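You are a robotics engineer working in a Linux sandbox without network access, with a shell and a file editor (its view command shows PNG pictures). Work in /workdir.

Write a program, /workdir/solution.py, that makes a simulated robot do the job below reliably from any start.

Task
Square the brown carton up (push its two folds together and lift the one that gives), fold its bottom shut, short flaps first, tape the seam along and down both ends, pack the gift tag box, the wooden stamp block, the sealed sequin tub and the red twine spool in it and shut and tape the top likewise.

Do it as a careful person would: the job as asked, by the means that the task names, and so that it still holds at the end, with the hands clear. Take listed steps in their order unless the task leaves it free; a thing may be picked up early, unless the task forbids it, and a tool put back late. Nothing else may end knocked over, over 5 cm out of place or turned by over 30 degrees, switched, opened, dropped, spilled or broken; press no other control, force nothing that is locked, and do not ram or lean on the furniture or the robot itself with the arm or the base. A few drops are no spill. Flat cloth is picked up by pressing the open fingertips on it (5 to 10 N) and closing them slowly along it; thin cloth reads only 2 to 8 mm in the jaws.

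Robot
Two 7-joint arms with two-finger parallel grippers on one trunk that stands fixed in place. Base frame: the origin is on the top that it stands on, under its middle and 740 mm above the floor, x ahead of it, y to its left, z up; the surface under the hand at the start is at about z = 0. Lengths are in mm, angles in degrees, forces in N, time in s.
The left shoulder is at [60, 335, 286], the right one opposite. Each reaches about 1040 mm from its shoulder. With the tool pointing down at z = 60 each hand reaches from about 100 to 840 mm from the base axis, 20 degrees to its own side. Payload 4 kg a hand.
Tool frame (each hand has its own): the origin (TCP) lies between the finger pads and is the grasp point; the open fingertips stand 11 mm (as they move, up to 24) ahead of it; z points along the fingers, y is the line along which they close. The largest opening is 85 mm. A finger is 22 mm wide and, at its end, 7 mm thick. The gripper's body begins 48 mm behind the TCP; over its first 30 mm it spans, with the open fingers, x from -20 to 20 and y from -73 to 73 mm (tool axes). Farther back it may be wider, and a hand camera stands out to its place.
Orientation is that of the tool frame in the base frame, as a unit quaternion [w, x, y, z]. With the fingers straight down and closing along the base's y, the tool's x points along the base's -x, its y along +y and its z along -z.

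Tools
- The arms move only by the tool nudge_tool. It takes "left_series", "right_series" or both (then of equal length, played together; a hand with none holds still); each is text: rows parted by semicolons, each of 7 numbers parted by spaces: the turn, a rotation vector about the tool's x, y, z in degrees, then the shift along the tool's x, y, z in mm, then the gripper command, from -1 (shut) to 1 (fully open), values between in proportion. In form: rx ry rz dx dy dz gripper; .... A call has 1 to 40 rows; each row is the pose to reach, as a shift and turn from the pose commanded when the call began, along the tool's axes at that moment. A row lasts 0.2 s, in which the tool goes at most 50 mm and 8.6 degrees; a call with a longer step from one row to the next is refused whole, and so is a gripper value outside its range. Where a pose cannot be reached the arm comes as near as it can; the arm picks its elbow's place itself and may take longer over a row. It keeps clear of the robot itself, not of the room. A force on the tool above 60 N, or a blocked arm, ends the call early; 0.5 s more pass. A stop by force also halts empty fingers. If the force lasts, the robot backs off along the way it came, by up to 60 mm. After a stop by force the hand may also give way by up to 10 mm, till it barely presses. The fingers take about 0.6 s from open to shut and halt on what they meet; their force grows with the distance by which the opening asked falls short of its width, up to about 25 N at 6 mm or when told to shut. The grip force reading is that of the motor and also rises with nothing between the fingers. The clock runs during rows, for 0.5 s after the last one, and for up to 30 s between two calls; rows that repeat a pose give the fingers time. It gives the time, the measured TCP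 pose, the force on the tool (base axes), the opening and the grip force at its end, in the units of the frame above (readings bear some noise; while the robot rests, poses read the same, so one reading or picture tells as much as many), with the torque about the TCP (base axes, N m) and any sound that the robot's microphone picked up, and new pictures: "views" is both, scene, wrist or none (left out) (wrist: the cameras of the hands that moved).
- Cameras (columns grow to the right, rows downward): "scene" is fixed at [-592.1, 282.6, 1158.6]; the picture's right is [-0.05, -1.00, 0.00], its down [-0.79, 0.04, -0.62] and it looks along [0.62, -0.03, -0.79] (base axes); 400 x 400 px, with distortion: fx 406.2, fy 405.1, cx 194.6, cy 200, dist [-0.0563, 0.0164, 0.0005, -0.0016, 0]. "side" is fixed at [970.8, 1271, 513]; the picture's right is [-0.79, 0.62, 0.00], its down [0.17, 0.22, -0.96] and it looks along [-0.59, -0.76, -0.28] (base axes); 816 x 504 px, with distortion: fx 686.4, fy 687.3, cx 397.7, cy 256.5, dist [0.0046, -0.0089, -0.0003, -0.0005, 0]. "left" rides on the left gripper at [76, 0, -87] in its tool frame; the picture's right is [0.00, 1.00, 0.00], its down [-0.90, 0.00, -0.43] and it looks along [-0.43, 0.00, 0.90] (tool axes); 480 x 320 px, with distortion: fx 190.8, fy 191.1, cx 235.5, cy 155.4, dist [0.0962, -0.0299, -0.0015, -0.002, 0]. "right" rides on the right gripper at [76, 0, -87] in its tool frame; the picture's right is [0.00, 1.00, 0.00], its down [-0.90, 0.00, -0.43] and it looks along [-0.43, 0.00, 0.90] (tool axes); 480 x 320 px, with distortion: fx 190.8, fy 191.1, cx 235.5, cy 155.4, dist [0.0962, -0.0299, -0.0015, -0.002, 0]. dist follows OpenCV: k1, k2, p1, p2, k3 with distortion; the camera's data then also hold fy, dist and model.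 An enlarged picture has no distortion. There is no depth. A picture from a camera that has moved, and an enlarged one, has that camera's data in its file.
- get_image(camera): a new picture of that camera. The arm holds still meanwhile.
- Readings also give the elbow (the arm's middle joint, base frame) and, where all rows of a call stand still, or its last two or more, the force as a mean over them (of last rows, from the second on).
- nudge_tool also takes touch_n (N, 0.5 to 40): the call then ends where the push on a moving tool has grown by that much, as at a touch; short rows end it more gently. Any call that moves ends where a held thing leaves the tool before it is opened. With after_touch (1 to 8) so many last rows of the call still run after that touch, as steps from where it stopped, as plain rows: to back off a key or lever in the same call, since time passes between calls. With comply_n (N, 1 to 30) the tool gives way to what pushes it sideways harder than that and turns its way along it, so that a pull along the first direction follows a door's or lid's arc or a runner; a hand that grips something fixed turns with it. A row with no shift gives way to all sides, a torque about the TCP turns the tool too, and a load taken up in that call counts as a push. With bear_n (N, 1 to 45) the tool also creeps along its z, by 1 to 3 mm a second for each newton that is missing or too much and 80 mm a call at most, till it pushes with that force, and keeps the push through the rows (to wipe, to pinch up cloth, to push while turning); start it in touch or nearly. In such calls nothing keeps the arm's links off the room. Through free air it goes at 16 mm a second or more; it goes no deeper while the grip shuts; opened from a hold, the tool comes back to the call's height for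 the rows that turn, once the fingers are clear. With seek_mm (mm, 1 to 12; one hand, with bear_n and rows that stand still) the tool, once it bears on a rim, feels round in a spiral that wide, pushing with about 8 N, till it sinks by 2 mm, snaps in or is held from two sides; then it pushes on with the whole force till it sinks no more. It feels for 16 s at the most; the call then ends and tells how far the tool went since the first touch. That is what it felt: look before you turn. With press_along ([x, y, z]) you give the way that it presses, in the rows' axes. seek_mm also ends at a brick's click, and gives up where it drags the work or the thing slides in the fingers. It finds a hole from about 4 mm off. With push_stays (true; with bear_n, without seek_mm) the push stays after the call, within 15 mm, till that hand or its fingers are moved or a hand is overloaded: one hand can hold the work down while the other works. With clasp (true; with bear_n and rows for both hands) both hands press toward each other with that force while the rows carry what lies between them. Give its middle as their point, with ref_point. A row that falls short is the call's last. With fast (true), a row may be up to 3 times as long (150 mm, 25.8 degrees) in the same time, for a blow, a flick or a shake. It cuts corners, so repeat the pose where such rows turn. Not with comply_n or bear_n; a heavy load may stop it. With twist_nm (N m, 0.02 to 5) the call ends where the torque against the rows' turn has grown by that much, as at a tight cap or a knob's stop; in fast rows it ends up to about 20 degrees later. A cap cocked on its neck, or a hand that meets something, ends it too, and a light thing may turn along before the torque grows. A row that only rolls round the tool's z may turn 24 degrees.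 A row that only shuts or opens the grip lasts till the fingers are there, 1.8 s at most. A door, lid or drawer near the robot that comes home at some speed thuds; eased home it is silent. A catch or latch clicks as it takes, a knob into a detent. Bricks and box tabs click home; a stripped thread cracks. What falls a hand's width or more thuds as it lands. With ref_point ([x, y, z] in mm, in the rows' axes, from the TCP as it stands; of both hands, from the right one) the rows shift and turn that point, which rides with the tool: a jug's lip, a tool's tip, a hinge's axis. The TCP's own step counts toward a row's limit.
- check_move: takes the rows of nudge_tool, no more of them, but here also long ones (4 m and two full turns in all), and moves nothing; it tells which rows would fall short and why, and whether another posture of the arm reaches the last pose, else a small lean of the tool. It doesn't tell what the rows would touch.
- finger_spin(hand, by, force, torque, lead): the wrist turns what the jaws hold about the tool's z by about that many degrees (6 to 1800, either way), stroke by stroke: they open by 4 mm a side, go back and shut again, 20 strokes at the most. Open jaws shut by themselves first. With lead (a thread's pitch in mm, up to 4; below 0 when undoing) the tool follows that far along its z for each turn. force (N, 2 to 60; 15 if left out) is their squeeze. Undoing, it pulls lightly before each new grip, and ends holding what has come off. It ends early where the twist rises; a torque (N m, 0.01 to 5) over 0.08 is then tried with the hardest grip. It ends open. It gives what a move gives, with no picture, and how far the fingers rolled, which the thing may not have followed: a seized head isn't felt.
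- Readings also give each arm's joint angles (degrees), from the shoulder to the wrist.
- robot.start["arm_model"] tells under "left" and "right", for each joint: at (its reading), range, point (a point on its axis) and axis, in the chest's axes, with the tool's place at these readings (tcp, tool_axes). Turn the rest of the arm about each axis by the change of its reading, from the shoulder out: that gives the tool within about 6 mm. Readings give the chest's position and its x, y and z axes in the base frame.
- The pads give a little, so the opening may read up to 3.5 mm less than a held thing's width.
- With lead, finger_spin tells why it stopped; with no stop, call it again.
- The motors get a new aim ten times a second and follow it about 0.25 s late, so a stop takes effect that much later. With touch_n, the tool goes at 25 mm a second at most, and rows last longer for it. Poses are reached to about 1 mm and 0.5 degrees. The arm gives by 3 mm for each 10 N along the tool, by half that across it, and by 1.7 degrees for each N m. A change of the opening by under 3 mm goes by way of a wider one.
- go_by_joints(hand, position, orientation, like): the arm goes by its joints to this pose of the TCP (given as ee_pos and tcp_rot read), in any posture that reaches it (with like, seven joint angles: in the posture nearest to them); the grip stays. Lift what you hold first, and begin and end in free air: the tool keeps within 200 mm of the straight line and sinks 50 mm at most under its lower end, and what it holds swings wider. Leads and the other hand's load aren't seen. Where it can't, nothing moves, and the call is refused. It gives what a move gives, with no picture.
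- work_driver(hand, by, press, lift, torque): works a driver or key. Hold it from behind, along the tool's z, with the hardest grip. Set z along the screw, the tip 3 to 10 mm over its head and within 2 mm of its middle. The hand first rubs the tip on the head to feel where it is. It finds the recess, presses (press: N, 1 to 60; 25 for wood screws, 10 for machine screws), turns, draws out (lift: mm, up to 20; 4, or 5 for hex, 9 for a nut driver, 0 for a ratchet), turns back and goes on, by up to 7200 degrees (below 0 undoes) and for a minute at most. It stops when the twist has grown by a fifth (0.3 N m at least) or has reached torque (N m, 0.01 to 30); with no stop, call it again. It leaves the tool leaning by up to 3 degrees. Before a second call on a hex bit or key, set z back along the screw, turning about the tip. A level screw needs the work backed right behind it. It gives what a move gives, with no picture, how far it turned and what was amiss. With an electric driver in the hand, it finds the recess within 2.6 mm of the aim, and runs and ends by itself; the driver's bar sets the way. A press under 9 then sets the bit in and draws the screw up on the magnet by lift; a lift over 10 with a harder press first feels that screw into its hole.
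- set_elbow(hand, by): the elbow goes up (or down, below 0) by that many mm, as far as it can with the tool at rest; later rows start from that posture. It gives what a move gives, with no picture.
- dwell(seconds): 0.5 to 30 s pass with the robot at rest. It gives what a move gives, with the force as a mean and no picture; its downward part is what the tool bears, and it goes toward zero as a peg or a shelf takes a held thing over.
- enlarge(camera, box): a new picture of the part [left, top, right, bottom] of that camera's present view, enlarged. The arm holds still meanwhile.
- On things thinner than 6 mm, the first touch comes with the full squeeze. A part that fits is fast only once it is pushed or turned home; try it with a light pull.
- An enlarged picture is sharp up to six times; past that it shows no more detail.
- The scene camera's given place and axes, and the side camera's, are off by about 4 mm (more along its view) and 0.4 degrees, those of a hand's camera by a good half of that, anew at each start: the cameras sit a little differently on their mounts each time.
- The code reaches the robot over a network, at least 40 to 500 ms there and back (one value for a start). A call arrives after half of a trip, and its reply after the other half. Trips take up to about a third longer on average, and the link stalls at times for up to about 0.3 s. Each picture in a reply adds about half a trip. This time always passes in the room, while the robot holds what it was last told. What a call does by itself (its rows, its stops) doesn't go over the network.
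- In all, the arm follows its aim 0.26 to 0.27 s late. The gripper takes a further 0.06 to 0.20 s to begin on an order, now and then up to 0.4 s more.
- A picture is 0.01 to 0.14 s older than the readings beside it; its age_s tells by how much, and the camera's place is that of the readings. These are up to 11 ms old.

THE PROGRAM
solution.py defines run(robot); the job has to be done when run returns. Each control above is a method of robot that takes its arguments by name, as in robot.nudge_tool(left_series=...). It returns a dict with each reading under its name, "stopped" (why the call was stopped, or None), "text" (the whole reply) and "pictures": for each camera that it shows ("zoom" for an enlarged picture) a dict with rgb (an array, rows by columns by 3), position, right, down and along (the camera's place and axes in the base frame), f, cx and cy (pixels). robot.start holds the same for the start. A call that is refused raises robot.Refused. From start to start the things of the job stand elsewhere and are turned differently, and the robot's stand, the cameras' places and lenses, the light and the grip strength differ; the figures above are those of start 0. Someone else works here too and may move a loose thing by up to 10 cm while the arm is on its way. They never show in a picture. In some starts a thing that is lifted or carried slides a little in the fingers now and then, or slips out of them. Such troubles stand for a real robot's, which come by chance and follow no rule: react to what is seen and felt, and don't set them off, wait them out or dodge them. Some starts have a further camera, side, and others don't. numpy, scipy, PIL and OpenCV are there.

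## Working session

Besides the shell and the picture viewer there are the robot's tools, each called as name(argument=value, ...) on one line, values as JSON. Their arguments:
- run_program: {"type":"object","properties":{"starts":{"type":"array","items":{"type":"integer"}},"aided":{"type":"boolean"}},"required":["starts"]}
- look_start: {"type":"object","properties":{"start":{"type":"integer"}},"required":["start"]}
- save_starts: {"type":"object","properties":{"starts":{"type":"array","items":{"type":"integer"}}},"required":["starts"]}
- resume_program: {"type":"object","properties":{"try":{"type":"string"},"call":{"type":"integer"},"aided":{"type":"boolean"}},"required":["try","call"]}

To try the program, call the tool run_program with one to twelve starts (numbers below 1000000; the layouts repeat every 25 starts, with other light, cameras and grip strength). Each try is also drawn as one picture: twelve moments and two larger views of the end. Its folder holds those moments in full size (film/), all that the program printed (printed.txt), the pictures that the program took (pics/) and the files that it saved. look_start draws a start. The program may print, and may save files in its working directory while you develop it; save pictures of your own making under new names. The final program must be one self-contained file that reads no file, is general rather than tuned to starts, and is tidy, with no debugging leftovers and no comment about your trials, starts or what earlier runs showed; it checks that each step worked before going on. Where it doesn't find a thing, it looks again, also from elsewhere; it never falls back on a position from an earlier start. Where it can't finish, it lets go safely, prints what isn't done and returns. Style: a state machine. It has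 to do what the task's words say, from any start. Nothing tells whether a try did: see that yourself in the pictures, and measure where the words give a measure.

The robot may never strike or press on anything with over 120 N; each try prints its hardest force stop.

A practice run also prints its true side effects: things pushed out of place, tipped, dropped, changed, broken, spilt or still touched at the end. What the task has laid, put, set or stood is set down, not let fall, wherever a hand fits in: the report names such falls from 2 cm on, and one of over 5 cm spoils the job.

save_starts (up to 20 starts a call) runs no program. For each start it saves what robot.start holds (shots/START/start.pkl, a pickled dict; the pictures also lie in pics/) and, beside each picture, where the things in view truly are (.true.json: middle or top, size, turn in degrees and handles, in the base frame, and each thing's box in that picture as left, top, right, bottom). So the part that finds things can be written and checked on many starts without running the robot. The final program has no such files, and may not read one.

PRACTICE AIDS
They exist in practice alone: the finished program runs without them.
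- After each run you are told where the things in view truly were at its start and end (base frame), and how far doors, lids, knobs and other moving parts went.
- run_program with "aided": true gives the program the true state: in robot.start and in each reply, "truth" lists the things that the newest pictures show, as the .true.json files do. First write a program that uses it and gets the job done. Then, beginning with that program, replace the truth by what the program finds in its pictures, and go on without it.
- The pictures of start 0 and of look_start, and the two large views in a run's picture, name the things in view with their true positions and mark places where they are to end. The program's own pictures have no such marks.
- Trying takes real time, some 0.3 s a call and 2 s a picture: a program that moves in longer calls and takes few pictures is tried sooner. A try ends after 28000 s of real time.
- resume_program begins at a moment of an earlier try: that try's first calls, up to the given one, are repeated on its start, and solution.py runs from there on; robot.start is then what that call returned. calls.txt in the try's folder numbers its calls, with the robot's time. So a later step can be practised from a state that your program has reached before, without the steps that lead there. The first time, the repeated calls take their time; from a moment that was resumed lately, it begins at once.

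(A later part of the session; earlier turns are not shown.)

```bash
cd /workdir; sed -n 420,500p src/g_job.py; cat dev/build.py dev/overlay.py dev/dry.py dev/off.py
```

```text
        self.furnish()
        opening = item.size[1] + 22
        place = leaning(carton.x * np.sign(item.lean), abs(item.lean))
        rest = FLOOR + item.support + item.hold
        above = OPEN_END + LID + item.hold + 30
        inside = [(carton.at(item.place * .6, 0, above), place), (carton.at(item.place * .6, 0, 80 + item.hold), place),
                  (carton.at(item.place, 0, min(rest + 25, 72 + item.hold) if item.place > -50 and item.round else rest + 20), place),
                  (carton.at(item.place, 0, rest), place)]
        period = 30 if item.round else 90 if item.size[0] == item.size[1] else 180
        sides = sorted(spot.yaw + np.arange(0, 360, period), key=lambda side: abs(wrap(side - bearing(place[:, 0]))))
        others = [solid for name in self.items if name != item.name for solid in rig.scenery[name]]
        fingers, choices = hand_balls(opening), []
        for side in sides:
            pick = spot.at(z=TRAY_FLOOR + item.hold), leaning(heading(side), abs(item.lean)), opening
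            centres = pick[0] + fingers[:, :3] @ pick[1].T
            gap = min([(solid.distance(centres) - fingers[:, 3]).min() for solid in others + rig.scenery['carton']])
            choices.append((min(gap, 5), [shifted(pick, UP * 110), pick, shifted(pick, UP * (above - pick[0][2])), *inside]))
        choices.sort(key=lambda choice: -choice[0])
        ignoring = ('carton', *self.items)
        poses, _ = rig.best(hand, [poses for _, poses in choices], ignoring=ignoring)
        rig.travel(hand, poses, ignoring=ignoring)
        rig.go(hand, shifted(poses[1], UP * 25))
        rig.go(hand, poses[1], mm=10)
        rig.grip(hand, SHUT)
        print('width', hand.width)
        if abs(hand.width - item.size[1]) > 6:
            rig.grip(hand, opening)
            raise Trouble(f'the {item.name} is not in the fingers')
        hand.load = vec([0, 0, 0, 30])
        del self.items[item.name]
        self.furnish()
        rig.go(hand, poses[2][:2], inside[0], mm=30)
        rig.go(hand, *inside[1:3], mm=15)
        touched = rig.go(hand, shifted(inside[3], UP * -8), touch_n=4)
        print('set', touched, hand.measured[0][2] - rest)
        hand.load = None
        rig.grip(hand, item.size[1] + 12)
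        rig.go(hand, shifted(hand.pose, UP * 45), *inside[1::-1], mm=25)
        self.done.append(item.name)
        return 'pack'

    def make_way(self):
        """Pushes the finished carton along the bench, off the tray's own place."""
        rig, hand = self.rig, self.left
        if self.tray.near(self.tray_home, 15, 8):
            return 'finish'
        carton = self.look_at_carton(shut=True)
        rim = carton.local(self.tray_home.place(outline(*TRAY)))
        rim = rim[np.abs(rim[:, 1]) < HALF_WIDTH + 25]
        overlap = HALF_LENGTH + 25 - rim[:, 0].min() if len(rim) else 0
        if overlap > 12:
            orientation = leaning(carton.x, 30)
            here, there = [fingertips_at(carton.at(HALF_LENGTH + x, 0, 40), orientation, 75, carton.x) for x in (15, -overlap)]
            poses = [shifted(here, UP * 170 + carton.x * 15), here, there, shifted(there, UP * 170 + carton.x * 30)]
            rig.travel(hand, poses, ignoring=('carton',))
            rig.go(hand, here)
            rig.go(hand, there, mm=10)
            rig.go(hand, shifted(there, carton.x * 15), poses[3])
            self.carton = carton.moved(x=-overlap)
            self.furnish()
            return 'make_way'
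        return 'return_tray'

    def return_tray(self):
        if not self.tray.near(self.tray_home, 15, 8):
            self.slide_tray(self.tray_home)
            return 'return_tray'
        return 'finish'

    def finish(self):
        self.rest(self.left)
        self.rest(self.right)
        print('The carton is packed, shut and taped.')


def run(robot):
    Job(robot).run()
#!/usr/bin/env python3
"""build.py [final] [truth] [quiet] [tries=N] [stop=state[:n]] [from=RUN:CALL] [extra=file]"""
import sys, glob, pickle, os, py_compile
os.chdir('/workdir'); A = dict((a.split('=') + [True])[:2] for a in sys.argv[1:])
text = ''.join(open(f).read() for f in sorted(glob.glob('src/[a-z]_*.py')))
if 'final' not in A:
    resume = ''
    if 'from' in A:
        run, call = A['from'].split(':'); d = glob.glob('runs/%s*' % run)[0]; m = sorted(glob.glob('%s/mem%03d_*.pkl' % (d, int(call))), key=os.path.getmtime)[-1]
        n = d.split('start')[1]; st = [f for f in sorted(glob.glob('runs/*_start%s/start.pkl' % n))][-1]
        resume = pickle.dumps((pickle.load(open(st, 'rb')), pickle.load(open(m, 'rb')))).hex(); print(m)
    stop = (A['stop'].split(':') + [1])[:2] if 'stop' in A else None
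    if stop: stop[1] = int(stop[1])
    text += '\nTRUTH, VERBOSE, TRIES, STOP = %r, %r, %d, %r\nRESUME = %r\n' % ('truth' in A, 'quiet' not in A, int(A.get('tries', 4)), stop, resume) + open('dev/overlay.py').read()
    if 'extra' in A: text += open(A['extra']).read()
open('solution.py', 'w').write(text); py_compile.compile('solution.py', doraise=True)


# ================================================================ development overlay
import pickle, os
from PIL import Image
np.set_printoptions(precision=1, suppress=True, linewidth=170)
DEV = dict(n=0, truth={}, shots=0, job=None, t=0, fresh={})
def uv(p): return vec((p[0]+p[1])/2**.5,(p[0]-p[1])/2**.5,p[2])
def _note(r):
    if r.get('truth'): DEV['fresh']={t['name']:t for t in r['truth']}; DEV['truth'].update(DEV['fresh'])
_call = Rig.call
def call(self, control, **k):
    DEV['n'] += 1
    r = _call(self, control, **k); _note(r); DEV['t'] = r.get('t', DEV['t'])
    if control in ('nudge_tool', 'go_by_joints', 'dwell') and VERBOSE:
        extra = ' | '.join(l for l in r['text'].split('\n') if l and not l.startswith(('t:', 'left_', 'right_', 'chest', 'pictures', 'left joints', 'right joints', 'hardest', 'stops so')))
        extra = extra.replace('the force on the tool changed by as much as was asked', 'touch').split('; the commanded')[0] + (' heard' + extra.split('heard')[1] if 'heard' in extra and '; the commanded' in extra else '')
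        for h in (self.left, self.right):
            if h.name + '_series' in k or k.get('hand') == h.name or control == 'dwell':
                print('#%d t%.0f %s %s' % (DEV['n'], DEV['t'], control[0], h.name[0]), uv(h.measured[0]), 'F', uv(h.force), 'w%.0f' % h.width, np.round(h.q).astype(int), extra[:200]); extra = ''
    return r
Rig.call = call
def _code(v):
    if isinstance(v, Spot): return ('spot', v.centre.tolist(), v.yaw)
    if isinstance(v, dict): return {k: _code(x) for k, x in v.items()}
    return v
def _decode(v):
    if isinstance(v, tuple) and v and isinstance(v[0], str) and v[0] == 'spot': return Spot(v[1], v[2])
    if isinstance(v, dict): return {k: _decode(x) for k, x in v.items()}
    return v
def brief():
    out = []
    for n, t in sorted(DEV['fresh'].items()):
        if 'now' in t:
            if abs(t['now']) > 1.5 and 'back wall' not in n and 'right wall' not in n: out.append('%s=%g' % (n.replace('brown carton ', '').replace(' flap', '').replace('bottom', 'B').replace('top', 'T'), t['now']))
        elif n == 'brown carton': out.append('carton %s yaw %d tilt %d' % (np.round(uv(t['centre'])).astype(int).tolist(), t['yaw'], t['tilt']))
    print('    truth:', ', '.join(out))
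def snap(name, P=None, size=520, cam=None):
    job = DEV['job']; rig = job.rig
    if getattr(rig.robot, 'mock', False): return
    cams = DEV['cams']; cam = cam if cam in cams else 'side' if 'side' in cams else 'scene'; c = cams[cam]
    P = job.station.at(z=130) if P is None else P
    d = P - c['position']; z = d @ c['along']; u = vec(c['cx'] + c['f'] * (d @ c['right']) / z, c['cy'] + c['f'] * (d @ c['down']) / z)
    H, W = {'scene': (400, 400), 'side': (504, 816)}[cam]; r = min(size / 2 * c['f'] / z, H / 2); a = W / H
    u = np.clip(u, [r * a, r], [W - r * a, H - r])
    p = rig.picture(cam, [u[0] - r * a, u[1] - r, u[0] + r * a, u[1] + r])
    Image.fromarray(p['rgb']).save('s%03d_%s.png' % (DEV['n'], name)); brief()
_enter = Job.enter
def enter(self, state):
    DEV['job'] = self
    memory = dict(state=state, n=DEV['n'], truth=DEV['truth'], job={k: _code(v) for k, v in vars(self).items() if k not in ('rig', 'left', 'right')},
                  hands={h.name: (h.pose, h.opening, h.load, h.weight) for h in (self.left, self.right)})
    if not getattr(self.rig.robot, 'mock', False): pickle.dump(memory, open('mem%03d_%s.pkl' % (DEV['n'], state), 'wb'))
    print('== %s at call %d, t %.0f' % (state, DEV['n'], DEV['t']))
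    DEV['entered'] = DEV.get('entered', []) + [state]
    if STOP and DEV['entered'].count(STOP[0]) >= STOP[1]:
        if self.station: snap('end')
        return None
    return _enter(self, state)
Job.enter = enter
def _keep(kind, view, **k):
    if getattr(DEV['job'].rig.robot, 'mock', False): return
    pickle.dump(dict(kind=kind, view=view, truth=DEV['fresh'], all=DEV['truth'], args=_code(k)), open('v%03d_%s.pkl' % (DEV['n'], kind), 'wb'))
    if kind in ('carton', 'flat'): brief()
def _spot(name, turn=0):
    t = DEV['truth'][name]; return Spot(t['centre'], t['yaw'] + turn)
def _mock(): return getattr(DEV['job'].rig.robot, 'mock', False)
def _items(): return {i.name: _spot(i.name) for i in ITEMS if i.name in DEV['truth'] and i.name not in DEV['job'].done}
def _gun():
    t = next((t for n, t in DEV['truth'].items() if 'gun' in n or 'dispenser' in n), None)
    return Spot(t['handles'][0], t['yaw']) if t else Spot((-213, -23), -45)
def true_layout(view):
    bench = Spot((-58, 460), 90) if DEV['truth']['order tray']['centre'][1] < 300 else Spot((608 / 2 ** .5, 1108 / 2 ** .5), 45)
    return bench, _spot('carton leaflet', 180), _spot('brown carton', 180), _spot('order tray'), _items(), _gun()
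def true_flat(view, guess): return guess if _mock() else _spot('brown carton', 180)
def true_tray(view, guess): return (guess, DEV['job'].items) if _mock() else (_spot('order tray'), _items())
def true_item(view, item, guess): return guess if _mock() else _spot(item.name)
def true_gun(view, guess): return guess if _mock() else _gun()
def true_carton(view, guess, stance, shut):
    if _mock(): return guess
    t = DEV['truth']['brown carton']; s = Spot(t['centre'], guess.yaw + wrap(t['yaw'] - guess.yaw, 180))
    shear = 75 * cos(DEV['truth'].get('brown carton left wall', {}).get('now', 90))
    return s.moved(-shear, {'bottom up': -77, 'upright': 77}.get(stance, 0))
def _stub(kind, names):
    real, true = globals().get('find_' + kind), globals()['true_' + kind]
    def find(view, *a):
        _keep(kind, view, **{n: (x.name if isinstance(x, Item) else x) for n, x in zip(names, a)})
        if real is None or TRUTH or _mock(): return true(view, *a)
        return real(view, *a)
    globals()['find_' + kind] = find
for _k, _n in (('layout', ()), ('flat', ('guess',)), ('tray', ('guess',)), ('item', ('item', 'guess')), ('gun', ('guess',)), ('carton', ('guess', 'stance', 'shut'))): _stub(_k, _n)
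def run(robot):
    if RESUME:
        start, memory = pickle.loads(bytes.fromhex(RESUME)); robot.start.setdefault('arm_model', start['arm_model'])
        DEV['cams'] = start['pictures']
    else:
        DEV['cams'] = robot.start['pictures']
        if not getattr(robot, 'mock', False): pickle.dump(dict(arm_model=robot.start['arm_model'], pictures={k: {a: b for a, b in c.items() if a != 'rgb'} for k, c in robot.start['pictures'].items()}), open('start.pkl', 'wb'))
    _note(robot.start); job = Job(robot); state = 'survey'
    if RESUME:
        vars(job).update(_decode(memory['job'])); DEV['n'] = memory['n']; DEV['truth'] = memory['truth']; state = memory['state']
        for h in (job.left, job.right): h.pose, h.opening, h.load, h.weight = memory['hands'][h.name]; h.read(robot.start)
        job.furnish()
    Job.TRIES = TRIES
    job.run(state)
    print('== over at call %d, t %.0f' % (DEV['n'], DEV['t']))
exec(open('/workdir/dev/off.py').read())
TRUTH,VERBOSE,TRIES,STOP,RESUME=True,'-v' in sys.argv,1,None,''
exec(compile(open('/workdir/dev/overlay.py').read(),'overlay','exec'))
import io, contextlib
_move=Rig.move
def move(self,paths,mm=45,deg=8,**o):
    job=DEV['job']
    if 'touch_n' in o:
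        h,(p,)=next(iter(paths.items())); share={'tape':.5,'square_up':.35}.get(DEV['entered'][-1],.7)
        _move(self,{h:[(h.pose[0]+(p[0]-h.pose[0])*share,p[1])]},mm,deg); return True
    if 'press_along' in o:
        h=job.right; _move(self,{h:[shifted(h.pose,UP*92+job.carton.x*35)]}); return False
    r=_move(self,paths,mm,deg)
    if DEV['entered'][-1]=='roll': job.left.force=job.carton.x*8; job.right.force=-job.carton.x*8
    return r
Rig.move=move
Job.press=lambda *a: 0.
_grip=Rig.grip
def grip(self,h,o):
    _grip(self,h,o); s=DEV['entered'][-1]
    if o==0 and s=='take_gun': h.width=21
    if o==0 and s=='pack': h.width=next(i for i in ITEMS if i.name not in DEV['job'].done).size[1]
Rig.grip=grip
_trace=Rig.trace; _rate=Rig.rate; LOG=[]
_travel=Rig.travel
def travel(self,h,poses,**k):
    t=self.robot.t; c=self.robot.calls; r=self.rate(h,poses,**k); room=r[0][1] if r else -99
    w=why(self,h,poses,k.get('ignoring',())) if room<12 else ''
    try: _travel(self,h,poses,**k)
    finally:
        if w or self.robot.t-t>14 or '-a' in sys.argv: LOG.append('   %s %s room %.0f t %.0f calls %d %s'%(DEV['entered'][-1],h.name,room,self.robot.t-t,self.robot.calls-c,w))
Rig.travel=travel
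Job.let_go=lambda s:None
for i in [int(a) for a in sys.argv[1:] if a.isdigit()]:
    DEV.update(n=0,truth={},entered=[]); LOG.clear(); t=time.time(); out=io.StringIO()
    with contextlib.redirect_stdout(sys.stdout if VERBOSE else out): run(Mock(i))
    L=out.getvalue().split('\n'); j=DEV['job']
    print(i,'cpu %.0f'%(time.time()-t),'flat',uv(j.flat_place.centre)[:2],j.flat_place.yaw,'tray shift %.0f'%norm(j.tray_parking.centre-j.tray_home.centre),[l for l in L if ': ' in l and 'truth' not in l or 'over' in l or 'short' in l]); print('\n'.join(LOG),flush=True)
import sys, glob, json, pickle, time
for _f in sorted(glob.glob('/workdir/src/[a-z]_*.py')): exec(compile(open(_f).read(), _f, 'exec'))
np.set_printoptions(precision=1, suppress=True, linewidth=170)
def xy(u,v,z=0): return vec((u+v)/2**.5,(u-v)/2**.5,z)
def uv(p): return vec((p[0]+p[1])/2**.5,(p[0]-p[1])/2**.5,p[2])
def start(i): return pickle.load(open(f'/workdir/shots/{i}/start.pkl','rb'))
def things(i):
    T={}
    for f in glob.glob(f'/workdir/shots/{i}/pics/*.true.json'):
        for t in json.load(open(f))['things']: T[t['name']]=t
    return T
class Mock:
    class Refused(Exception): pass
    def __init__(s, i):
        s.start=start(i); s.start['truth']=list(things(i).values()); s.ch={n:Chain(s.start,n) for n in('left','right')}
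        s.q={n:vec(*s.start[n+'_joint angles']) for n in s.ch}; s.w={n:85. for n in s.ch}; s.t=0; s.mock=True; s.calls=0
    def reply(s,**k):
        r=dict(t=s.t,stopped=None,text='',pictures={}); r.update(k); s.calls+=1
        for n in s.ch:
            p,R,P,A=s.ch[n].forward(s.q[n]); x,y,z,w=Rotation.from_matrix(R[0]).as_quat()
            r.update({n+'_ee_pos':p[0].tolist(),n+'_tcp_rot':[w,x,y,z],n+'_contact_force':[0,0,0],n+'_ft_torque':[0,0,0],n+'_width':s.w[n],n+'_finger_force':0,n+'_joint angles':s.q[n].tolist()})
        return r
    def nudge_tool(s,**k):
        text=''
        for n in s.ch:
            if n+'_series' in k:
                p0,R0=[x[0] for x in s.ch[n].forward(s.q[n])[:2]]; rows=k[n+'_series'].split(';')
                for row in rows:
                    v=np.array(row.split(),float)
                    q,ok=s.ch[n].follow((p0+R0@v[3:6],R0@Rotation.from_rotvec(np.radians(v[:3])).as_matrix()),s.q[n],14); s.q[n]=q[0]; s.w[n]=(v[6]+1)*42.5
                    if not ok[0] or s.ch[n].slack(q)[0]<-3: text='short by 20 mm and 0 degrees '+n+str(np.round(q[0]))
        s.t+=.2*len(rows)+.7
        if text: print(text)
        return s.reply(text=text)
    def go_by_joints(s,hand,position,orientation,like=None):
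        w,x,y,z=orientation; s.q[hand]=s.ch[hand].follow((vec(*position),Rotation.from_quat([x,y,z,w]).as_matrix()),vec(*like),12)[0][0]; s.t+=2
        return s.reply()
    def dwell(s,seconds): s.t+=seconds; return s.reply()
    def get_image(s,camera): return s.reply(pictures={camera:s.start['pictures'][camera]})
    def enlarge(s,camera,box): return s.reply(pictures={'zoom':s.start['pictures'][camera]})
def true_bench(T): return Spot((-58,460),90) if T['order tray']['centre'][1]<300 else Spot(xy(858,-250),45)
def mock_rig(i):
    rig=Rig(Mock(i)); T=things(i); t=T['carton leaflet']
    rig.scenery={'room':room_solids(true_bench(T)),'leaflet':leaflet_solids(Spot(t['centre'],t['yaw']+180))}
    return rig
def why(rig,hand,poses,ignoring=(),shape=None):
    r=rig.rate(hand,poses,ignoring,shape)
    if not r: return 'none'
    q,room=max(r,key=lambda x:x[1]); q0=q; ch=hand.chain; obs=rig.obstacles(hand,('bench',*ignoring)); worst=(1e9,)
    if shape is None: shape=hand.shape(max((p[2] for p in poses if len(p)>2),default=None))
    track=[poses[0]]+[s for a,b in zip(poses,poses[1:]) for s in steps(a,b,step_count(a,b,45,15))]
    for k,p in enumerate(track):
        q,_=ch.follow(p,q,5); G=ch.gaps(q,shape,obs)[:,0]; o,b=np.unravel_index(G.argmin(),G.shape)
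        worst=min(worst,(G.min(),([x.name for x in obs]+['own'])[o]+' ball %d step %d/%d'%(b,k,len(track))))
        j=np.minimum(q-ch.limits[:,0],ch.limits[:,1]-q)[0]; worst=min(worst,(j.min()*4,'joint %d step %d/%d'%(j.argmin()+1,k,len(track))))
    return '%.0f %s %s'%(room,worst[1],np.round(q0).astype(int))
```

```bash
cd /workdir; cat dev/geo.py dev/layouts.py dev/mont.py; sed -n 1,127p dev/lib0.py | grep -n "def " ; ls shots/13 shots/13/pics; cat shots/13/pics/000_scene.true.json
```

```text
exec(open('/workdir/dev/lib.py').read())
import pickle, glob, os
def tri(obs):
    A=np.zeros((3,3));b=np.zeros(3)
    for c,u in obs:
        d=unit(ray(c,u)); M=np.eye(3)-np.outer(d,d); A+=M;b+=M@c['position']
    return np.linalg.solve(A,b)
def uv(p): return V((p[0]+p[1])/2**.5,(p[0]-p[1])/2**.5,p[2])
def xy(u,v,z=0): return V((u+v)/2**.5,(u-v)/2**.5,z)
def start(i): return pickle.load(open(f'/workdir/shots/{i}/start.pkl','rb'))
def load(f): return pickle.load(open(f,'rb'))
def topview(c,x0,x1,y0,y1,z=0,res=2.):
    xs=np.arange(x1,x0,-res); ys=np.arange(y1,y0,-res)
    X,Y=np.meshgrid(xs,ys,indexing='ij'); P=np.stack([X,Y,np.full_like(X,z)],-1)
    U=project(c,P).astype(np.float32)
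    d=P-c['position']; zz=d@c['along']; bad=(zz<1)|(np.hypot(d@c['right'],d@c['down'])>1.6*zz)
    U[bad]=-10
    return cv2.remap(c['rgb'],U[...,0],U[...,1],cv2.INTER_LINEAR)
exec(open('/workdir/dev/geo.py').read())
def things(i):
    T={}
    for f in glob.glob(f'/workdir/shots/{i}/pics/*.true.json'):
        for t in json.load(open(f))['things']: T[t['name']]=t
    return T
def rect(c,yaw,x0,x1,y0,y1):
    a,b=heading(yaw)[:2],heading(yaw+90)[:2]; c=np.array(c[:2])
    return np.array([c+a*x+b*y for x,y in((x0,y0),(x1,y0),(x1,y1),(x0,y1))])
def outline(P,step=8):
    return np.concatenate([np.linspace(a,b,int(np.linalg.norm(b-a)/step)+1) for a,b in zip(P,np.roll(P,-1,0))])
def circle(c,r): return np.array(c[:2])+r*np.array([heading(a)[:2] for a in range(0,360,10)])
def obstacles(i):
    T=things(i); O={'mast':circle((0,0),48),'bracket':rect((0,0),0,-105,75,-25,25),'lb':circle((60,335),48),'rb':circle((60,-335),48)}
    t=T['carton leaflet']; O['leaf']=rect(t['centre'],t['yaw'],-210,210,-96,96)
    t=T['order tray']; O['tray']=rect(t['centre'],t['yaw'],-100,100,-140,140)
    return T,O
import sys
from PIL import Image, ImageDraw
def mont(files,out,cols=3,scale=1.0,label=True):
    ims=[Image.open(f).convert('RGB') for f in files]
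    if scale!=1: ims=[i.resize((int(i.width*scale),int(i.height*scale)),Image.LANCZOS) for i in ims]
    w=max(i.width for i in ims);h=max(i.height for i in ims)
    rows=(len(ims)+cols-1)//cols
    W=Image.new('RGB',(w*min(cols,len(ims)),h*rows))
    for k,i in enumerate(ims):
        W.paste(i,((k%cols)*w,(k//cols)*h))
        if label: ImageDraw.Draw(W).text(((k%cols)*w+3,(k//cols)*h+3),files[k].split('/')[-1],fill=(255,255,0))
    W.save(out)
if __name__=='__main__':
    mont(sys.argv[3:],'/workdir/dev/m.png',int(sys.argv[1]),float(sys.argv[2]))
9:def V(*a): return np.array(a, float)
10:def unit(v):
12:def rot(axis, deg): return Rot.from_rotvec(unit(axis) * math.radians(deg)).as_matrix()
13:def rotvec(R): return np.degrees(Rot.from_matrix(R).as_rotvec())
14:def quat_to_R(q): return Rot.from_quat([q[1], q[2], q[3], q[0]]).as_matrix()
15:def R_to_quat(R):
17:def frame(z, x=None, y=None):
24:def heading(deg): return V(math.cos(math.radians(deg)), math.sin(math.radians(deg)), 0)
25:def down(deg): return frame(-UP, x=heading(deg))
28:    def __init__(s, name, r):
30:    def read(s, r):
36:    def sync(s): s.p, s.R = s.mp.copy(), s.mR.copy()
38:def line(p0, R0, g0, p1, R1, g1, mm=45, deg=8, n=None):
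44:    def __init__(s, robot):
48:    def note(s, r):
52:    def call(s, name, **k):
55:    def series(s, h, rows):
57:    def play(s, paths, **opt):
70:    def extra(s, r):
72:    def path(s, h, *wps, mm=45, deg=8):
78:    def go(s, h, p=None, R=None, g=None, mm=45, deg=8, **opt):
80:    def go2(s, l, r, mm=45, deg=8, **opt):
86:    def jump(s, h, p, R, like=None, quiet=False):
93:    def pic(s, cam, name=None, box=None):
100:    def zoom_at(s, cam, P, size, name=None):
108:def project(c, P):
115:def ray(c, uv):
119:def on_level(c, uv, z):
121:def cam_pose(target, dist, az, tilt=0):
shots/13:
pics
start.pkl

shots/13/pics:
000_left.json
000_left.png
000_left.true.json
000_right.json
000_right.png
000_right.true.json
000_scene.json
000_scene.png
000_scene.true.json
000_side.json
000_side.png
000_side.true.json
{"time_s": 0.0, "things": [{"name": "brown carton", "centre": [113.0, 198.0, 2.0], "size": [220.0, 101.0, 4.0], "yaw": -135.0, "tilt": 0, "foot_top_z": [0.0, 4.0], "box": [142, 210, 173, 225]}, {"name": "gift tag box", "centre": [307.0, 579.0, 20.0], "size": [110.0, 54.0, 32.0], "yaw": 48.0, "tilt": 0, "foot_top_z": [4.0, 36.0], "box": [234, 243, 275, 286]}, {"name": "brown carton inside", "top": [82.0, 230.0, 79.0], "size": [208.0, 138.0], "yaw": -135.0}, {"name": "wooden stamp block", "centre": [396.0, 427.0, 16.0], "size": [52.0, 52.0, 24.0], "yaw": 41.0, "tilt": 0, "foot_top_z": [4.0, 28.0], "box": [179, 269, 206, 295]}, {"name": "sealed sequin tub", "centre": [458.0, 497.0, 29.0], "size": [44.0, 44.0, 50.0], "yaw": 45.0, "tilt": 0, "foot_top_z": [4.0, 54.0], "box": [206, 293, 223, 316]}, {"name": "red twine spool", "centre": [375.0, 526.0, 34.0], "size": [45.0, 45.0, 60.0], "yaw": -135.0, "tilt": 0, "foot_top_z": [4.0, 64.0], "box": [222, 265, 240, 292]}, {"name":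 "carton leaflet", "centre": [325.0, -14.0, 133.0], "size": [420.0, 193.0, 265.0], "yaw": -135.0, "tilt": 0, "foot_top_z": [0.0, 265.0], "box": [21, 159, 111, 307]}, {"name": "order tray", "centre": [371.0, 515.0, 5.0], "size": [200.0, 280.0, 10.0], "yaw": 45.0, "tilt": 0, "foot_top_z": [0.0, 10.0], "box": [164, 235, 289, 337]}]}
```

```bash
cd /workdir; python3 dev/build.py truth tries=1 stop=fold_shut
```

```text
(no output)
```

run_program(starts=[13,0,7], aided=true)

```text
start 13: the program ran to its end; ended at 141 s after 64 calls; force stops 0; side effects: order tray was pushed out of place; picture: runs/045_start13/film.png
truly, at the start (base frame, mm): brown carton middle [113.0, 198.0, 2.0], turned -135.0 degrees; gift tag box middle [307.0, 579.0, 20.0], turned 48.0 degrees; brown carton inside top [82.0, 230.0, 79.0], turned -135.0 degrees; wooden stamp block middle [396.0, 427.0, 16.0], turned 41.0 degrees; sealed sequin tub middle [458.0, 497.0, 29.0], turned 45.0 degrees; red twine spool middle [375.0, 526.0, 34.0], turned -135.0 degrees; carton leaflet middle [325.0, -14.0, 133.0], turned -135.0 degrees; order tray middle [371.0, 515.0, 5.0], turned 45.0 degrees
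truly, at the end (base frame, mm): brown carton middle [332.0, 342.0, 2.0], turned -131.0 degrees; gift tag box middle [351.0, 625.0, 20.0], turned 50.0 degrees; brown carton inside top [298.0, 371.0, 79.0], turned -131.0 degrees; wooden stamp block middle [444.0, 476.0, 16.0], turned 43.0 degrees; sealed sequin tub middle [504.0, 547.0, 29.0], turned 47.0 degrees; red twine spool middle [420.0, 574.0, 34.0], turned -133.0 degrees; brown carton left wall middle [355.0, 368.0, 8.0], turned to 2.0 degrees (shut 90.0, open 0.0); brown carton left top flap middle [419.0, 313.0, 8.0], turned to -0.0 degrees (shut 90.0, open 0.0); brown carton left bottom flap middle [291.0, 424.0, 8.0], turned to 0.1 degrees (shut 90.0, open 0.0); brown carton front top flap middle [399.0, 283.0, 2.0], turned to 0.2 degrees (shut 90.0, open 0.0); brown carton front bottom flap middle [265.0, 400.0, 2.0], turned to 0.0 degrees (shut 90.0, open 0.0); brown carton back wall middle [233.0, 229.0, 11.0], turned to 178.0 degrees (shut 90.0, open 0.0); brown carton right bottom flap middle [146.0, 258.0, 4.0], turned to -0.0 degrees (shut 90.0, open 0.0); order tray middle [417.0, 563.0, 5.0], turned 47.0 degrees; brown carton back bottom flap middle [166.0, 287.0, 11.0], turned to 0.3 degrees (shut 90.0, open 0.0); brown carton back top flap middle [301.0, 170.0, 11.0], turned to 0.2 degrees (shut 90.0, open 0.0)
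truly, parts that move: brown carton left top flap turns from 90 (shut) to 0 (open) degrees: 0 at the start, 0 to 0 on the way, -0 at the end; brown carton left wall turns from 90 (shut) to 0 (open) degrees: 2 at the start, 2 to 2 on the way, 2 at the end; brown carton front top flap turns from 90 (shut) to 0 (open) degrees: 0 at the start, 0 to 0.2 on the way, 0.2 at the end; brown carton left bottom flap turns from 90 (shut) to 0 (open) degrees: 0 at the start, 0 to 0.1 on the way, 0.1 at the end; brown carton front bottom flap turns from 90 (shut) to 0 (open) degrees: 0 at the start, 0 to 0.1 on the way, 0 at the end; brown carton back top flap turns from 90 (shut) to 0 (open) degrees: 0 at the start, 0 to 0.2 on the way, 0.2 at the end; brown carton back wall turns from 90 (shut) to 0 (open) degrees: 178 at the start, 178 to 178 on the way, 178 at the end; brown carton back bottom flap turns from 90 (shut) to 0 (open) degrees: 0 at the start, 0 to 0.3 on the way, 0.3 at the end
.7 303. ] F [-0.5  0.2 -0.1] w85 [ -47  -26 -111   93  -21   60   89] 
#40 t92 n r [135.6  13.8 311. ] F [-0.3 -0.3  0.6] w85 [ -36  -13 -116  102    0   57  123] 
#41 t94 g r [136.   13.5 310.7] F [-0.3 -0.4  0.3] w85 [-27 -22 -97 101 -15  59 137] 
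#42 t95 n r [116.2  27.2 309.8] F [-0.6  0.5  1.5] w85 [-19 -15 -97 105  -5  56 147] 
#43 t96 g r [116.6  27.1 309.9] F [0.4 0.1 0.2] w85 [-18 -20 -91 105 -11  58 154] 
== place_flat at call 43, t 96
#44 t99 n l [356.6  -2.2 291.9] F [0.  0.6 0. ] w85 [-34 -17 -39 119 -11  75 -46] 
#45 t101 g l [356.5  -1.2 292.9] F [0.5 0.2 0.1] w85 [-25 -16 -33 119  -9  74 -50] 
== square_up at call 46, t 101
#47 t105 n l [551.2  -0.1 157.2] F [ 0.1  0.  -0.3] w0 [-34  18 -30 119  13  46  42] 
#48 t106 g l [550.8  -1.  158. ] F [-0.3 -0.6 -0.1] w0 [-47  22 -47 119  22  48  32] 
#49 t108 n r [234.3  81.  351.4] F [0.  0.6 0.9] w0 [-23 -29 -88 109   4  34 155] 
#50 t111 g r [233.9  80.9 350.3] F [ 0.1 -0.2  0. ] w0 [ -25  -20 -100  110   27   37  134] 
#51 t112 n r [279.2  -3.3 363. ] F [ 0.1 -0.8  0.2] w0 [ -28  -26 -101  115   41    8  138] 
#52 t115 g r [278.9  -3.3 362.8] F [0.8 0.6 0.6] w0 [ -33  -21 -110  115   67   14  114] 
#53 t116 n r [230.4 -71.6 298.8] F [-0.6  0.6  0.2] w0 [ -38  -20 -118  120   77   -1  118] 
#54 t118 g r [231.6 -70.6 298.8] F [-0.2 -0.8 -0.3] w0 [ -37  -21 -115  119   86   -3  109] 
#55 t121 n r [130.5 -16.  158.8] F [-0.4 -0.1  0. ] w0 [ -46  -37 -111  111  136  -50   89] 
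#56 t123 g r [130.  -16.6 159.5] F [-0.1 -0.6  0.1] w0 [ -61  -26 -138  111  159  -40   68] 
#57 t124 n r [129.4  -0.6 156.2] F [ 0.2 -0.4 -0.6] w0 [ -58  -28 -133  111  159  -43   70] 
#58 t126 g r [128.8  -1.1 155.8] F [-0.4 -0.8 -0.5] w0 [ -61  -27 -137  111  162  -42   67] 
#59 t128 n l [550.3  -0.8  29.3] F [ 0.4  0.  -1.2] w0 [-31  38 -28 127  41  25  14] 
#59 t128 n r [127.7  -0.4  27. ] F [-0.4  0.2  0.1] w0 [ -69  -41 -148  118  141  -22   85] 
#60 t129 n l [537.1  -0.6  29.6] F [0.6 0.6 1. ] w0 [-29  36 -27 129  42  24  12] 
#61 t131 n r [147.4  -1.   26.9] F [-0.6  0.8  0.5] w0 [ -73  -42 -148  115  142  -24   85] stopped in row 1 (right hand): touch
#62 t138 n r [226.9  -1.3 119.9] F [ 0.4  0.3 -0.8] w0 [ -74  -39 -138   99  150  -45   83] 
advance 79.5495128834866
square_up: the fold did not give
#63 t139 n l [538.   -1.5  89.6] F [0.7 0.4 0.3] w0 [-38  29 -38 126  32  35  22] 
#64 t140 n r [226.6  -1.4 180.7] F [-0.1 -0.1 -0.6] w0 [ -71  -34 -134   95  155  -53   79] 
Given up. Done: []
== over at call 64, t 140

start 0: the program ran to its end; ended at 104 s after 57 calls; force stops 1, the hardest at 60 N; side effects: order tray was pushed out of place; picture: runs/045_start0/film.png
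truly, at the start (base frame, mm): brown carton middle [171.0, 193.0, 2.0], turned -127.0 degrees; gift tag box middle [254.0, 456.0, 20.0], turned 63.0 degrees; brown carton inside top [135.0, 219.0, 79.0], turned -127.0 degrees; wooden stamp block middle [378.0, 331.0, 16.0], turned 56.0 degrees; sealed sequin tub middle [421.0, 414.0, 29.0], turned 60.0 degrees; red twine spool middle [332.0, 421.0, 34.0], turned -120.0 degrees; carton leaflet middle [384.0, -11.0, 133.0], turned -144.0 degrees; order tray middle [332.0, 410.0, 5.0], turned 60.0 degrees; brown carton back top flap middle [151.0, 19.0, 11.0], turned to 0.0 degrees (shut 90.0, open 0.0)
truly, at the end (base frame, mm): brown carton middle [352.0, 332.0, 2.0], turned -134.0 degrees; gift tag box middle [364.0, 606.0, 20.0], turned 62.0 degrees; brown carton inside top [320.0, 363.0, 79.0], turned -134.0 degrees; wooden stamp block middle [488.0, 481.0, 16.0], turned 55.0 degrees; sealed sequin tub middle [531.0, 563.0, 29.0], turned 59.0 degrees; red twine spool middle [443.0, 571.0, 34.0], turned -121.0 degrees; brown carton left wall middle [377.0, 357.0, 8.0], turned to 2.0 degrees (shut 90.0, open 0.0); brown carton left top flap middle [438.0, 298.0, 8.0], turned to -0.0 degrees (shut 90.0, open 0.0); brown carton left bottom flap middle [316.0, 416.0, 8.0], turned to -0.0 degrees (shut 90.0, open 0.0); brown carton front top flap middle [416.0, 270.0, 2.0], turned to 0.1 degrees (shut 90.0, open 0.0); brown carton front bottom flap middle [289.0, 394.0, 2.0], turned to 0.1 degrees (shut 90.0, open 0.0); brown carton back wall middle [247.0, 225.0, 11.0], turned to 178.0 degrees (shut 90.0, open 0.0); brown carton right top flap middle [284.0, 140.0, 4.0], turned to -0.1 degrees (shut 90.0, open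 0.0); brown carton back top flap middle [311.0, 163.0, 11.0], turned to 0.2 degrees (shut 90.0, open 0.0); brown carton back bottom flap middle [184.0, 287.0, 11.0], turned to 0.2 degrees (shut 90.0, open 0.0); order tray middle [442.0, 561.0, 5.0], turned 59.0 degrees
truly, parts that move: brown carton back top flap turns from 90 (shut) to 0 (open) degrees: 0 at the start, 0 to 0.2 on the way, 0.2 at the end; brown carton left top flap turns from 90 (shut) to 0 (open) degrees: 0 at the start, 0 to 0 on the way, -0 at the end; brown carton left wall turns from 90 (shut) to 0 (open) degrees: 2 at the start, 2 to 2 on the way, 2 at the end; brown carton front top flap turns from 90 (shut) to 0 (open) degrees: 0 at the start, 0 to 0.1 on the way, 0.1 at the end; brown carton left bottom flap turns from 90 (shut) to 0 (open) degrees: 0 at the start, 0 to 0 on the way, -0 at the end; brown carton front bottom flap turns from 90 (shut) to 0 (open) degrees: 0 at the start, 0 to 0.1 on the way, 0.1 at the end; brown carton back wall turns from 90 (shut) to 0 (open) degrees: 178 at the start, 178 to 178 on the way, 178 at the end; brown carton back bottom flap turns from 90 (shut) to 0 (open) degrees: 0 at the start, 0 to 0.2 on the way, 0.2 at the end
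.5 317. ] F [-0.3 -0.1 -0.8] w85 [ -51  -16 -129   95    2   59   97] 
#35 t64 g r [175.4   7.1 316.6] F [-0.4  0.3  0.6] w85 [ -37  -27 -102   94  -16   62  114] 
#36 t65 n r [128.   23.5 312.2] F [ 0.3 -0.1 -0.9] w85 [ -26  -14 -105  103   -2   57  136] 
#37 t66 g r [127.1  22.8 313.2] F [-0.4  0.7  0.3] w85 [-22 -21 -92 103 -13  58 147] 
#38 t67 n r [116.6  27.6 310.1] F [-0.9  0.2 -1. ] w85 [-18 -18 -93 105  -9  57 152] 
== place_flat at call 38, t 67
#39 t70 n l [356.7  18.2 293.7] F [ 0.3 -0.1 -0.3] w85 [ -6 -11 -23 118  -4  72 -61] 
#40 t71 g l [356.8  19.  293.2] F [-0.8  0.6  0. ] w85 [-11 -11 -28 117  -5  72 -60] 
== square_up at call 41, t 71
#42 t74 n l [550.6  18.5 158. ] F [ 0.3 -0.3 -0.1] w0 [-27  19 -24 117  10  46  42] 
#43 t76 g l [550.4  19.4 157.3] F [ 0.7 -0.4 -0.8] w0 [-42  23 -44 117  22  48  30] 
#44 t78 n r [273.9  75.7 384.5] F [-0.6 -0.2  0.3] w0 [-27 -32 -88 107   3  29 155] 
#45 t80 g r [274.5  74.4 385.4] F [ 0.   0.4 -0.4] w0 [ -29  -22 -101  107   33   32  128] 
#46 t82 n r [329.2 -19.3 385.8] F [-0.7  0.1  0.8] w0 [ -37  -31 -103  110   46    2  132] 
#47 t84 g r [330.3 -17.7 385.6] F [ 0.7  0.4 -0.3] w0 [ -40  -28 -109  110   74    6  106] 
#48 t85 n r [313.5 -54.  323.1] F [-0.8  0.8  0.5] w0 [ -52  -24 -125  111   79    2  114] 
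#49 t87 g r [314.2 -53.2 322.3] F [1.2 0.8 0.6] w0 [ -44  -31 -111  111   92   -8   97] 
#50 t89 n r [127.   19.8 157.1] F [-0.6 -0.4  0.7] w0 [ -46  -38 -106  113  137  -52   94] 
#51 t91 g r [128.6  19.1 156.4] F [ 0.2 -0.4  0.1] w0 [ -58  -28 -130  113  157  -42   74] 
#52 t93 n l [550.8  19.4  30.2] F [ 0.4 -0.1  1. ] w0 [-27  38 -27 125  39  26  15] 
#52 t93 n r [129.3  20.1  25.5] F [0.4 0.6 0.1] w0 [ -73  -40 -149  121  138  -20   91] 
#53 t94 n l [537.4  19.4  30.1] F [ 0.2 -0.1  1.3] w0 [-25  37 -26 127  39  24  12] 
#54 t96 n r [152.9  18.5  25.6] F [-0.4  0.3  0.3] w0 [ -74  -42 -148  117  138  -22   92] stopped in row 1 (right hand): touch
#55 t102 n r [232.9  19.4  93. ] F [0.3 0.4 0.5] w0 [ -76  -41 -138  102  145  -40   89] stopped in row 25 (left hand): the force on the tool passed its limit at 60 N (the readings are from after the stop)
square_up: stopped in row 25 (left hand): the force on the tool passed its limit at 60 N (the readings are from after the stop)
#56 t103 n l [540.9  21.4  92.7] F [0.6 0.4 0.4] w0 [-33  29 -36 123  30  36  21] 
#57 t104 n r [232.4  19.4 153.2] F [-0.3  0.  -0.1] w0 [ -73  -36 -134   99  151  -48   85] 
Given up. Done: []
== over at call 57, t 104

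start 7: the program ran to its end; ended at 147 s after 63 calls; force stops 0; side effects: order tray was pushed out of place; picture: runs/045_start7/film.png
truly, at the start (base frame, mm): brown carton middle [78.0, 163.0, 2.0], turned -135.0 degrees; gift tag box middle [242.0, 450.0, 20.0], turned 120.0 degrees; brown carton inside top [46.0, 194.0, 79.0], turned -135.0 degrees; wooden stamp block middle [413.0, 488.0, 16.0], turned 113.0 degrees; sealed sequin tub middle [366.0, 569.0, 29.0], turned 117.0 degrees; red twine spool middle [313.0, 498.0, 34.0], turned -63.0 degrees; carton leaflet middle [290.0, -49.0, 133.0], turned -135.0 degrees; order tray middle [322.0, 491.0, 5.0], turned 117.0 degrees
truly, at the end (base frame, mm): brown carton middle [336.0, 352.0, 2.0], turned -135.0 degrees; gift tag box middle [604.0, 259.0, 20.0], turned 120.0 degrees; brown carton inside top [305.0, 384.0, 79.0], turned -135.0 degrees; wooden stamp block middle [776.0, 296.0, 16.0], turned 113.0 degrees; sealed sequin tub middle [729.0, 377.0, 29.0], turned 117.0 degrees; red twine spool middle [675.0, 306.0, 34.0], turned -63.0 degrees; brown carton left wall middle [361.0, 377.0, 8.0], turned to 2.0 degrees (shut 90.0, open 0.0); brown carton left top flap middle [421.0, 317.0, 8.0], turned to -0.2 degrees (shut 90.0, open 0.0); brown carton left bottom flap middle [301.0, 437.0, 8.0], turned to 0.0 degrees (shut 90.0, open 0.0); brown carton front top flap middle [399.0, 289.0, 2.0], turned to 0.2 degrees (shut 90.0, open 0.0); brown carton front bottom flap middle [273.0, 415.0, 2.0], turned to 0.2 degrees (shut 90.0, open 0.0); brown carton back wall middle [230.0, 246.0, 11.0], turned to 178.0 degrees (shut 90.0, open 0.0); brown carton right bottom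 flap middle [145.0, 281.0, 4.0], turned to 0.0 degrees (shut 90.0, open 0.0); brown carton back top flap middle [293.0, 183.0, 11.0], turned to 0.2 degrees (shut 90.0, open 0.0); brown carton back bottom flap middle [167.0, 309.0, 11.0], turned to 0.2 degrees (shut 90.0, open 0.0); carton leaflet middle [290.0, -49.0, 133.0], turned -135.0 degrees
truly, parts that move: brown carton left top flap turns from 90 (shut) to 0 (open) degrees: 0 at the start, -0.2 to 0 on the way, -0.2 at the end; brown carton left wall turns from 90 (shut) to 0 (open) degrees: 2 at the start, 2 to 2 on the way, 2 at the end; brown carton front top flap turns from 90 (shut) to 0 (open) degrees: 0 at the start, 0 to 0.2 on the way, 0.2 at the end; brown carton left bottom flap turns from 90 (shut) to 0 (open) degrees: 0 at the start, 0 to 0 on the way, 0 at the end; brown carton front bottom flap turns from 90 (shut) to 0 (open) degrees: 0 at the start, 0 to 0.2 on the way, 0.2 at the end; brown carton back wall turns from 90 (shut) to 0 (open) degrees: 178 at the start, 178 to 178 on the way, 178 at the end; brown carton back bottom flap turns from 90 (shut) to 0 (open) degrees: 0 at the start, 0 to 0.2 on the way, 0.2 at the end; brown carton back top flap turns from 90 (shut) to 0 (open) degrees: 0 at the start, 0 to 0.2 on the way, 0.2 at the end
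3 345.9] F [ 0.9 -0.9 -1. ] w85 [-32 -26 -95  97 -11  55 130] 
#39 t97 n r [116.5  27.5 310. ] F [ 0.2  0.5 -0.4] w85 [ -21  -14 -100  105   -2   56  145] 
#40 t99 g r [116.5  26.8 309.6] F [ 0.6 -0.8  0.2] w85 [-18 -20 -90 105 -12  57 154] 
== place_flat at call 40, t 99
#41 t102 n l [355.8  -1.6 290.2] F [-0.8 -0.1  0. ] w85 [  0 -14 -16 121  -4  72 -60] 
#42 t104 g l [356.8  -0.7 293.2] F [-0.4 -0.3 -0.1] w85 [-25 -16 -34 119  -9  74 -50] 
== square_up at call 43, t 104
#44 t108 n l [550.7  -1.  157.3] F [-0.2  0.5  0.6] w0 [-36  19 -31 119  13  46  41] 
#45 t109 g l [551.1  -1.3 158.2] F [0.  0.1 0.1] w0 [-47  22 -46 118  22  48  32] 
#46 t111 n r [248.3  87.3 371.8] F [-0.2 -0.2 -0.5] w0 [-26 -29 -88 105   3  38 154] 
#47 t113 g r [248.5  88.5 372.2] F [-0.1 -0.2  0.5] w0 [-28 -21 -99 105  22  40 136] 
#48 t115 n r [340.5  29.3 432.7] F [0.1 0.2 0.2] w0 [-35 -30 -97 107  36  10 139] 
#49 t117 g r [340.   29.3 433.2] F [ 0.4  0.5 -0.9] w0 [ -38  -24 -107  106   62   17  117] 
#50 t119 n r [342.7 -43.3 382.9] F [ 1.6 -0.4  1.3] w0 [ -47  -25 -115  108   74   -1  120] 
#51 t121 g r [342.4 -43.6 382.5] F [-0.5 -0.4 -0.3] w0 [ -47  -25 -114  108   76   -1  119] 
#52 t122 n r [332.2 -54.  351.1] F [-1.  -0.3 -0.3] w0 [ -64  -19 -138  108   75    5  130] 
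#53 t125 g r [332.4 -54.9 350.9] F [-0.1  0.6  0.4] w0 [ -49  -27 -115  108  101   -8   98] 
#54 t127 n r [170.1 -34.6 175.7] F [-0.9  0.2  0.5] w0 [ -48  -36 -111  110  131  -44   89] 
#55 t129 g r [172.2 -36.  176.5] F [1.1 0.5 0.2] w0 [ -60  -27 -133  110  151  -35   72] 
#56 t130 n r [128.7  -0.1 155.8] F [-0.2  0.6 -0.8] w0 [ -57  -29 -130  111  156  -43   72] 
#57 t132 g r [128.8  -1.1 155.9] F [ 0.4 -0.4 -0.4] w0 [ -62  -26 -139  110  163  -42   66] 
#58 t134 n l [550.4  -0.1  28.9] F [0.2 0.2 0.4] w0 [-30  37 -27 127  41  25  14] 
#58 t134 n r [129.3  -0.3  26.7] F [-0.3  0.  -0.3] w0 [ -70  -41 -148  118  140  -22   85] 
#59 t135 n l [537.3  -1.2  30.6] F [ 0.6  0.1 -0.3] w0 [-28  36 -26 129  42  23  13] 
#60 t138 n r [155.4  -1.8  27.9] F [-0.9  0.1  0.7] w0 [ -73  -42 -149  114  144  -25   84] stopped in row 1 (right hand): touch
#61 t144 n r [235.   -0.8 120.7] F [-0.1  0.2 -0.3] w0 [ -75  -39 -138   98  150  -44   83] 
advance 79.62022356160526
square_up: the fold did not give
#62 t146 n l [538.7   0.2  91.8] F [ 0.5 -0.5 -0.8] w0 [-37  28 -37 126  31  34  22] 
#63 t147 n r [236.2  -0.2 181. ] F [0.8 0.6 1. ] w0 [ -73  -34 -135   94  155  -53   79] 
Given up. Done: []
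== over at call 63, t 147
```

```bash
cd /workdir; ls runs/045_start13 runs/045_start13/*/; ls runs; tail -25 runs/024_start13/printed.txt | cut -c1-220; cat runs/024_start13/calls.txt | tail -5 | cut -c1-300
```

```text
runs/045_start13:
calls.txt
film
film.png
pics
printed.txt
solution.py

runs/045_start13/film/:
00_0s.png
01_13s.png
02_24s.png
03_44s.png
04_59s.png
05_70s.png
06_77s.png
07_89s.png
08_101s.png
09_112s.png
10_128s.png
11_141s.png

runs/045_start13/pics/:
000_left.json
000_left.png
000_right.json
000_right.png
000_scene.json
000_scene.png
000_side.json
000_side.png
007_left.json
007_left.png
011_left.json
011_left.png
022_left.json
022_left.png
028_left.json
028_left.png
061_left.json
061_left.png
004_start6
005_start3
006_start3
007_start3
008_start3
009_start0
009_start11
009_start4
010_start3
011_start3
012_start3
013_start3
014_start3
015_start3
016_start10
017_start10
018_start10
019_start10
020_start13
021_start13
022_start13
023_start13
024_start13
025_start13
026_start13
027_start13
028_start13
029_start13
030_start13
031_start13
032_start13
033_start13
034_start13
035_start13
036_start13
037_start13
038_start13
039_start13
040_start13
041_start13
042_start13
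043_start13
044_start13
045_start0
045_start13
045_start7
#39 t60 r [122.  131.8 111.1] err 7.9/0.9 F [-5.7 -5.9  5.4] w 41.9 q [ -75  -40 -139   98  -31   55   -5]  
    brown carton [266, 286, 63] yaw -133 tilt 34, left wall=79.6, right wall=79.5
#41 t64 l [311.6 333.5 188.9] err 8.6/2.1 F [ 2.1  1.8 -0.5] w 42.5 q [ -4  10   8 122 -11  60 -29]  
#41 t64 r [131.  138.4 127.5] err 4.0/1.3 F [-3.  -1.7  1.6] w 41.6 q [ -75  -39 -138   95  -30   58   -6]  
    brown carton [253, 271, 86] yaw -133 tilt 50, left wall=101.9, right wall=101.9
#43 t66 l [298.8 319.8 209.1] err 2.5/0.2 F [ 6.   4.6 -7. ] w 42.2 q [ -4   8   8 121 -12  66 -29]  
#43 t66 r [145.3 153.8 150.9] err 8.3/4.2 F [-6.1 -7.4 13.8] w 41.6 q [ -76  -38 -137   93  -28   58   -7]  
    brown carton [250, 268, 96] yaw -133 tilt 60, left wall=120.2, right wall=120.2
#45 t69 l [288.4 307.9 221.6] err 9.8/1.2 F [15.  18.1 -9.6] w 42.2 q [ -2   5   7 122 -11  67 -32]  
#45 t69 r [153.1 161.8 156.7] err 4.0/4.7 F [-14.8 -16.9   8.2] w 41.6 q [ -76  -38 -137   91  -28   59   -7]  
    brown carton [243, 260, 105] yaw -133 tilt 63, left wall=135.1, right wall=135
#47 t72 l [332.7 355.  165.2] err 1.5/0.7 F [0.5 0.  0.5] w 42.4 q [ -8  18  10 118 -13  60 -21]  
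#47 t72 r [167.  174.5 157.9] err 4.3/0.5 F [-0.5 -0.5  0.2] w 41.6 q [ -81  -42 -138   83  -29   67   -6]  
    brown carton [264, 283, 75] yaw -133 tilt 42, left wall=113, right wall=113
#49 t76 l [363.3 386.   79.2] err 2.4/0.7 F [0.8 0.4 0.6] w 42.0 q [-13  32   9 117 -17  49 -13]  
#49 t76 r [180.5 191.3 166.3] err 0.6/0.5 F [-0.3 -1.5  1.4] w 42.1 q [ -83  -44 -138   77  -29   71   -6]  
    brown carton [273, 292, 2] yaw -133 tilt 0, left wall=86.9, right wall=86.9
#51 t78 l [371.8 395.2  33.3] err 10.0/2.3 F [ 2.7  8.5 23.9] w 43.8 q [-15  40   8 114 -18  45 -10]  
#51 t78 r [194.9 207.2 168.1] err 4.7/0.7 F [-6.4 -7.   3. ] w 42.1 q [ -87  -46 -140   72  -29   74   -6]  
    brown carton [275, 294, 2] yaw -133 tilt 0, left wall=92.2, right wall=92.2
#53 t81 l [377.4 400.5  29.9] err 4.0/0.7 F [-2.7 -2.3  6.6] w 43.8 q [-15  40   8 114 -18  44 -10]  
#53 t81 r [170.9 181.1 168.1] err 0.1/0.4 F [0.  0.6 0.2] w 41.8 q [ -82  -42 -138   80  -29   70   -6]  
    brown carton [275, 294, 2] yaw -133 tilt 0, left wall=83, right wall=83
#55 t83 r [156.5 165.5 208.4] err 1.4/0.4 F [-0.3  0.  -0.2] w 41.8 q [ -80  -37 -137   81  -26   73   -8]  
    brown carton [275, 294, 2] yaw -133 tilt 0, left wall=83, right wall=83
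53 81.1 s nudge_tool
54 81.6 s enlarge
55 82.9 s nudge_tool
56 93.7 s dwell
57 94.0 s enlarge
```

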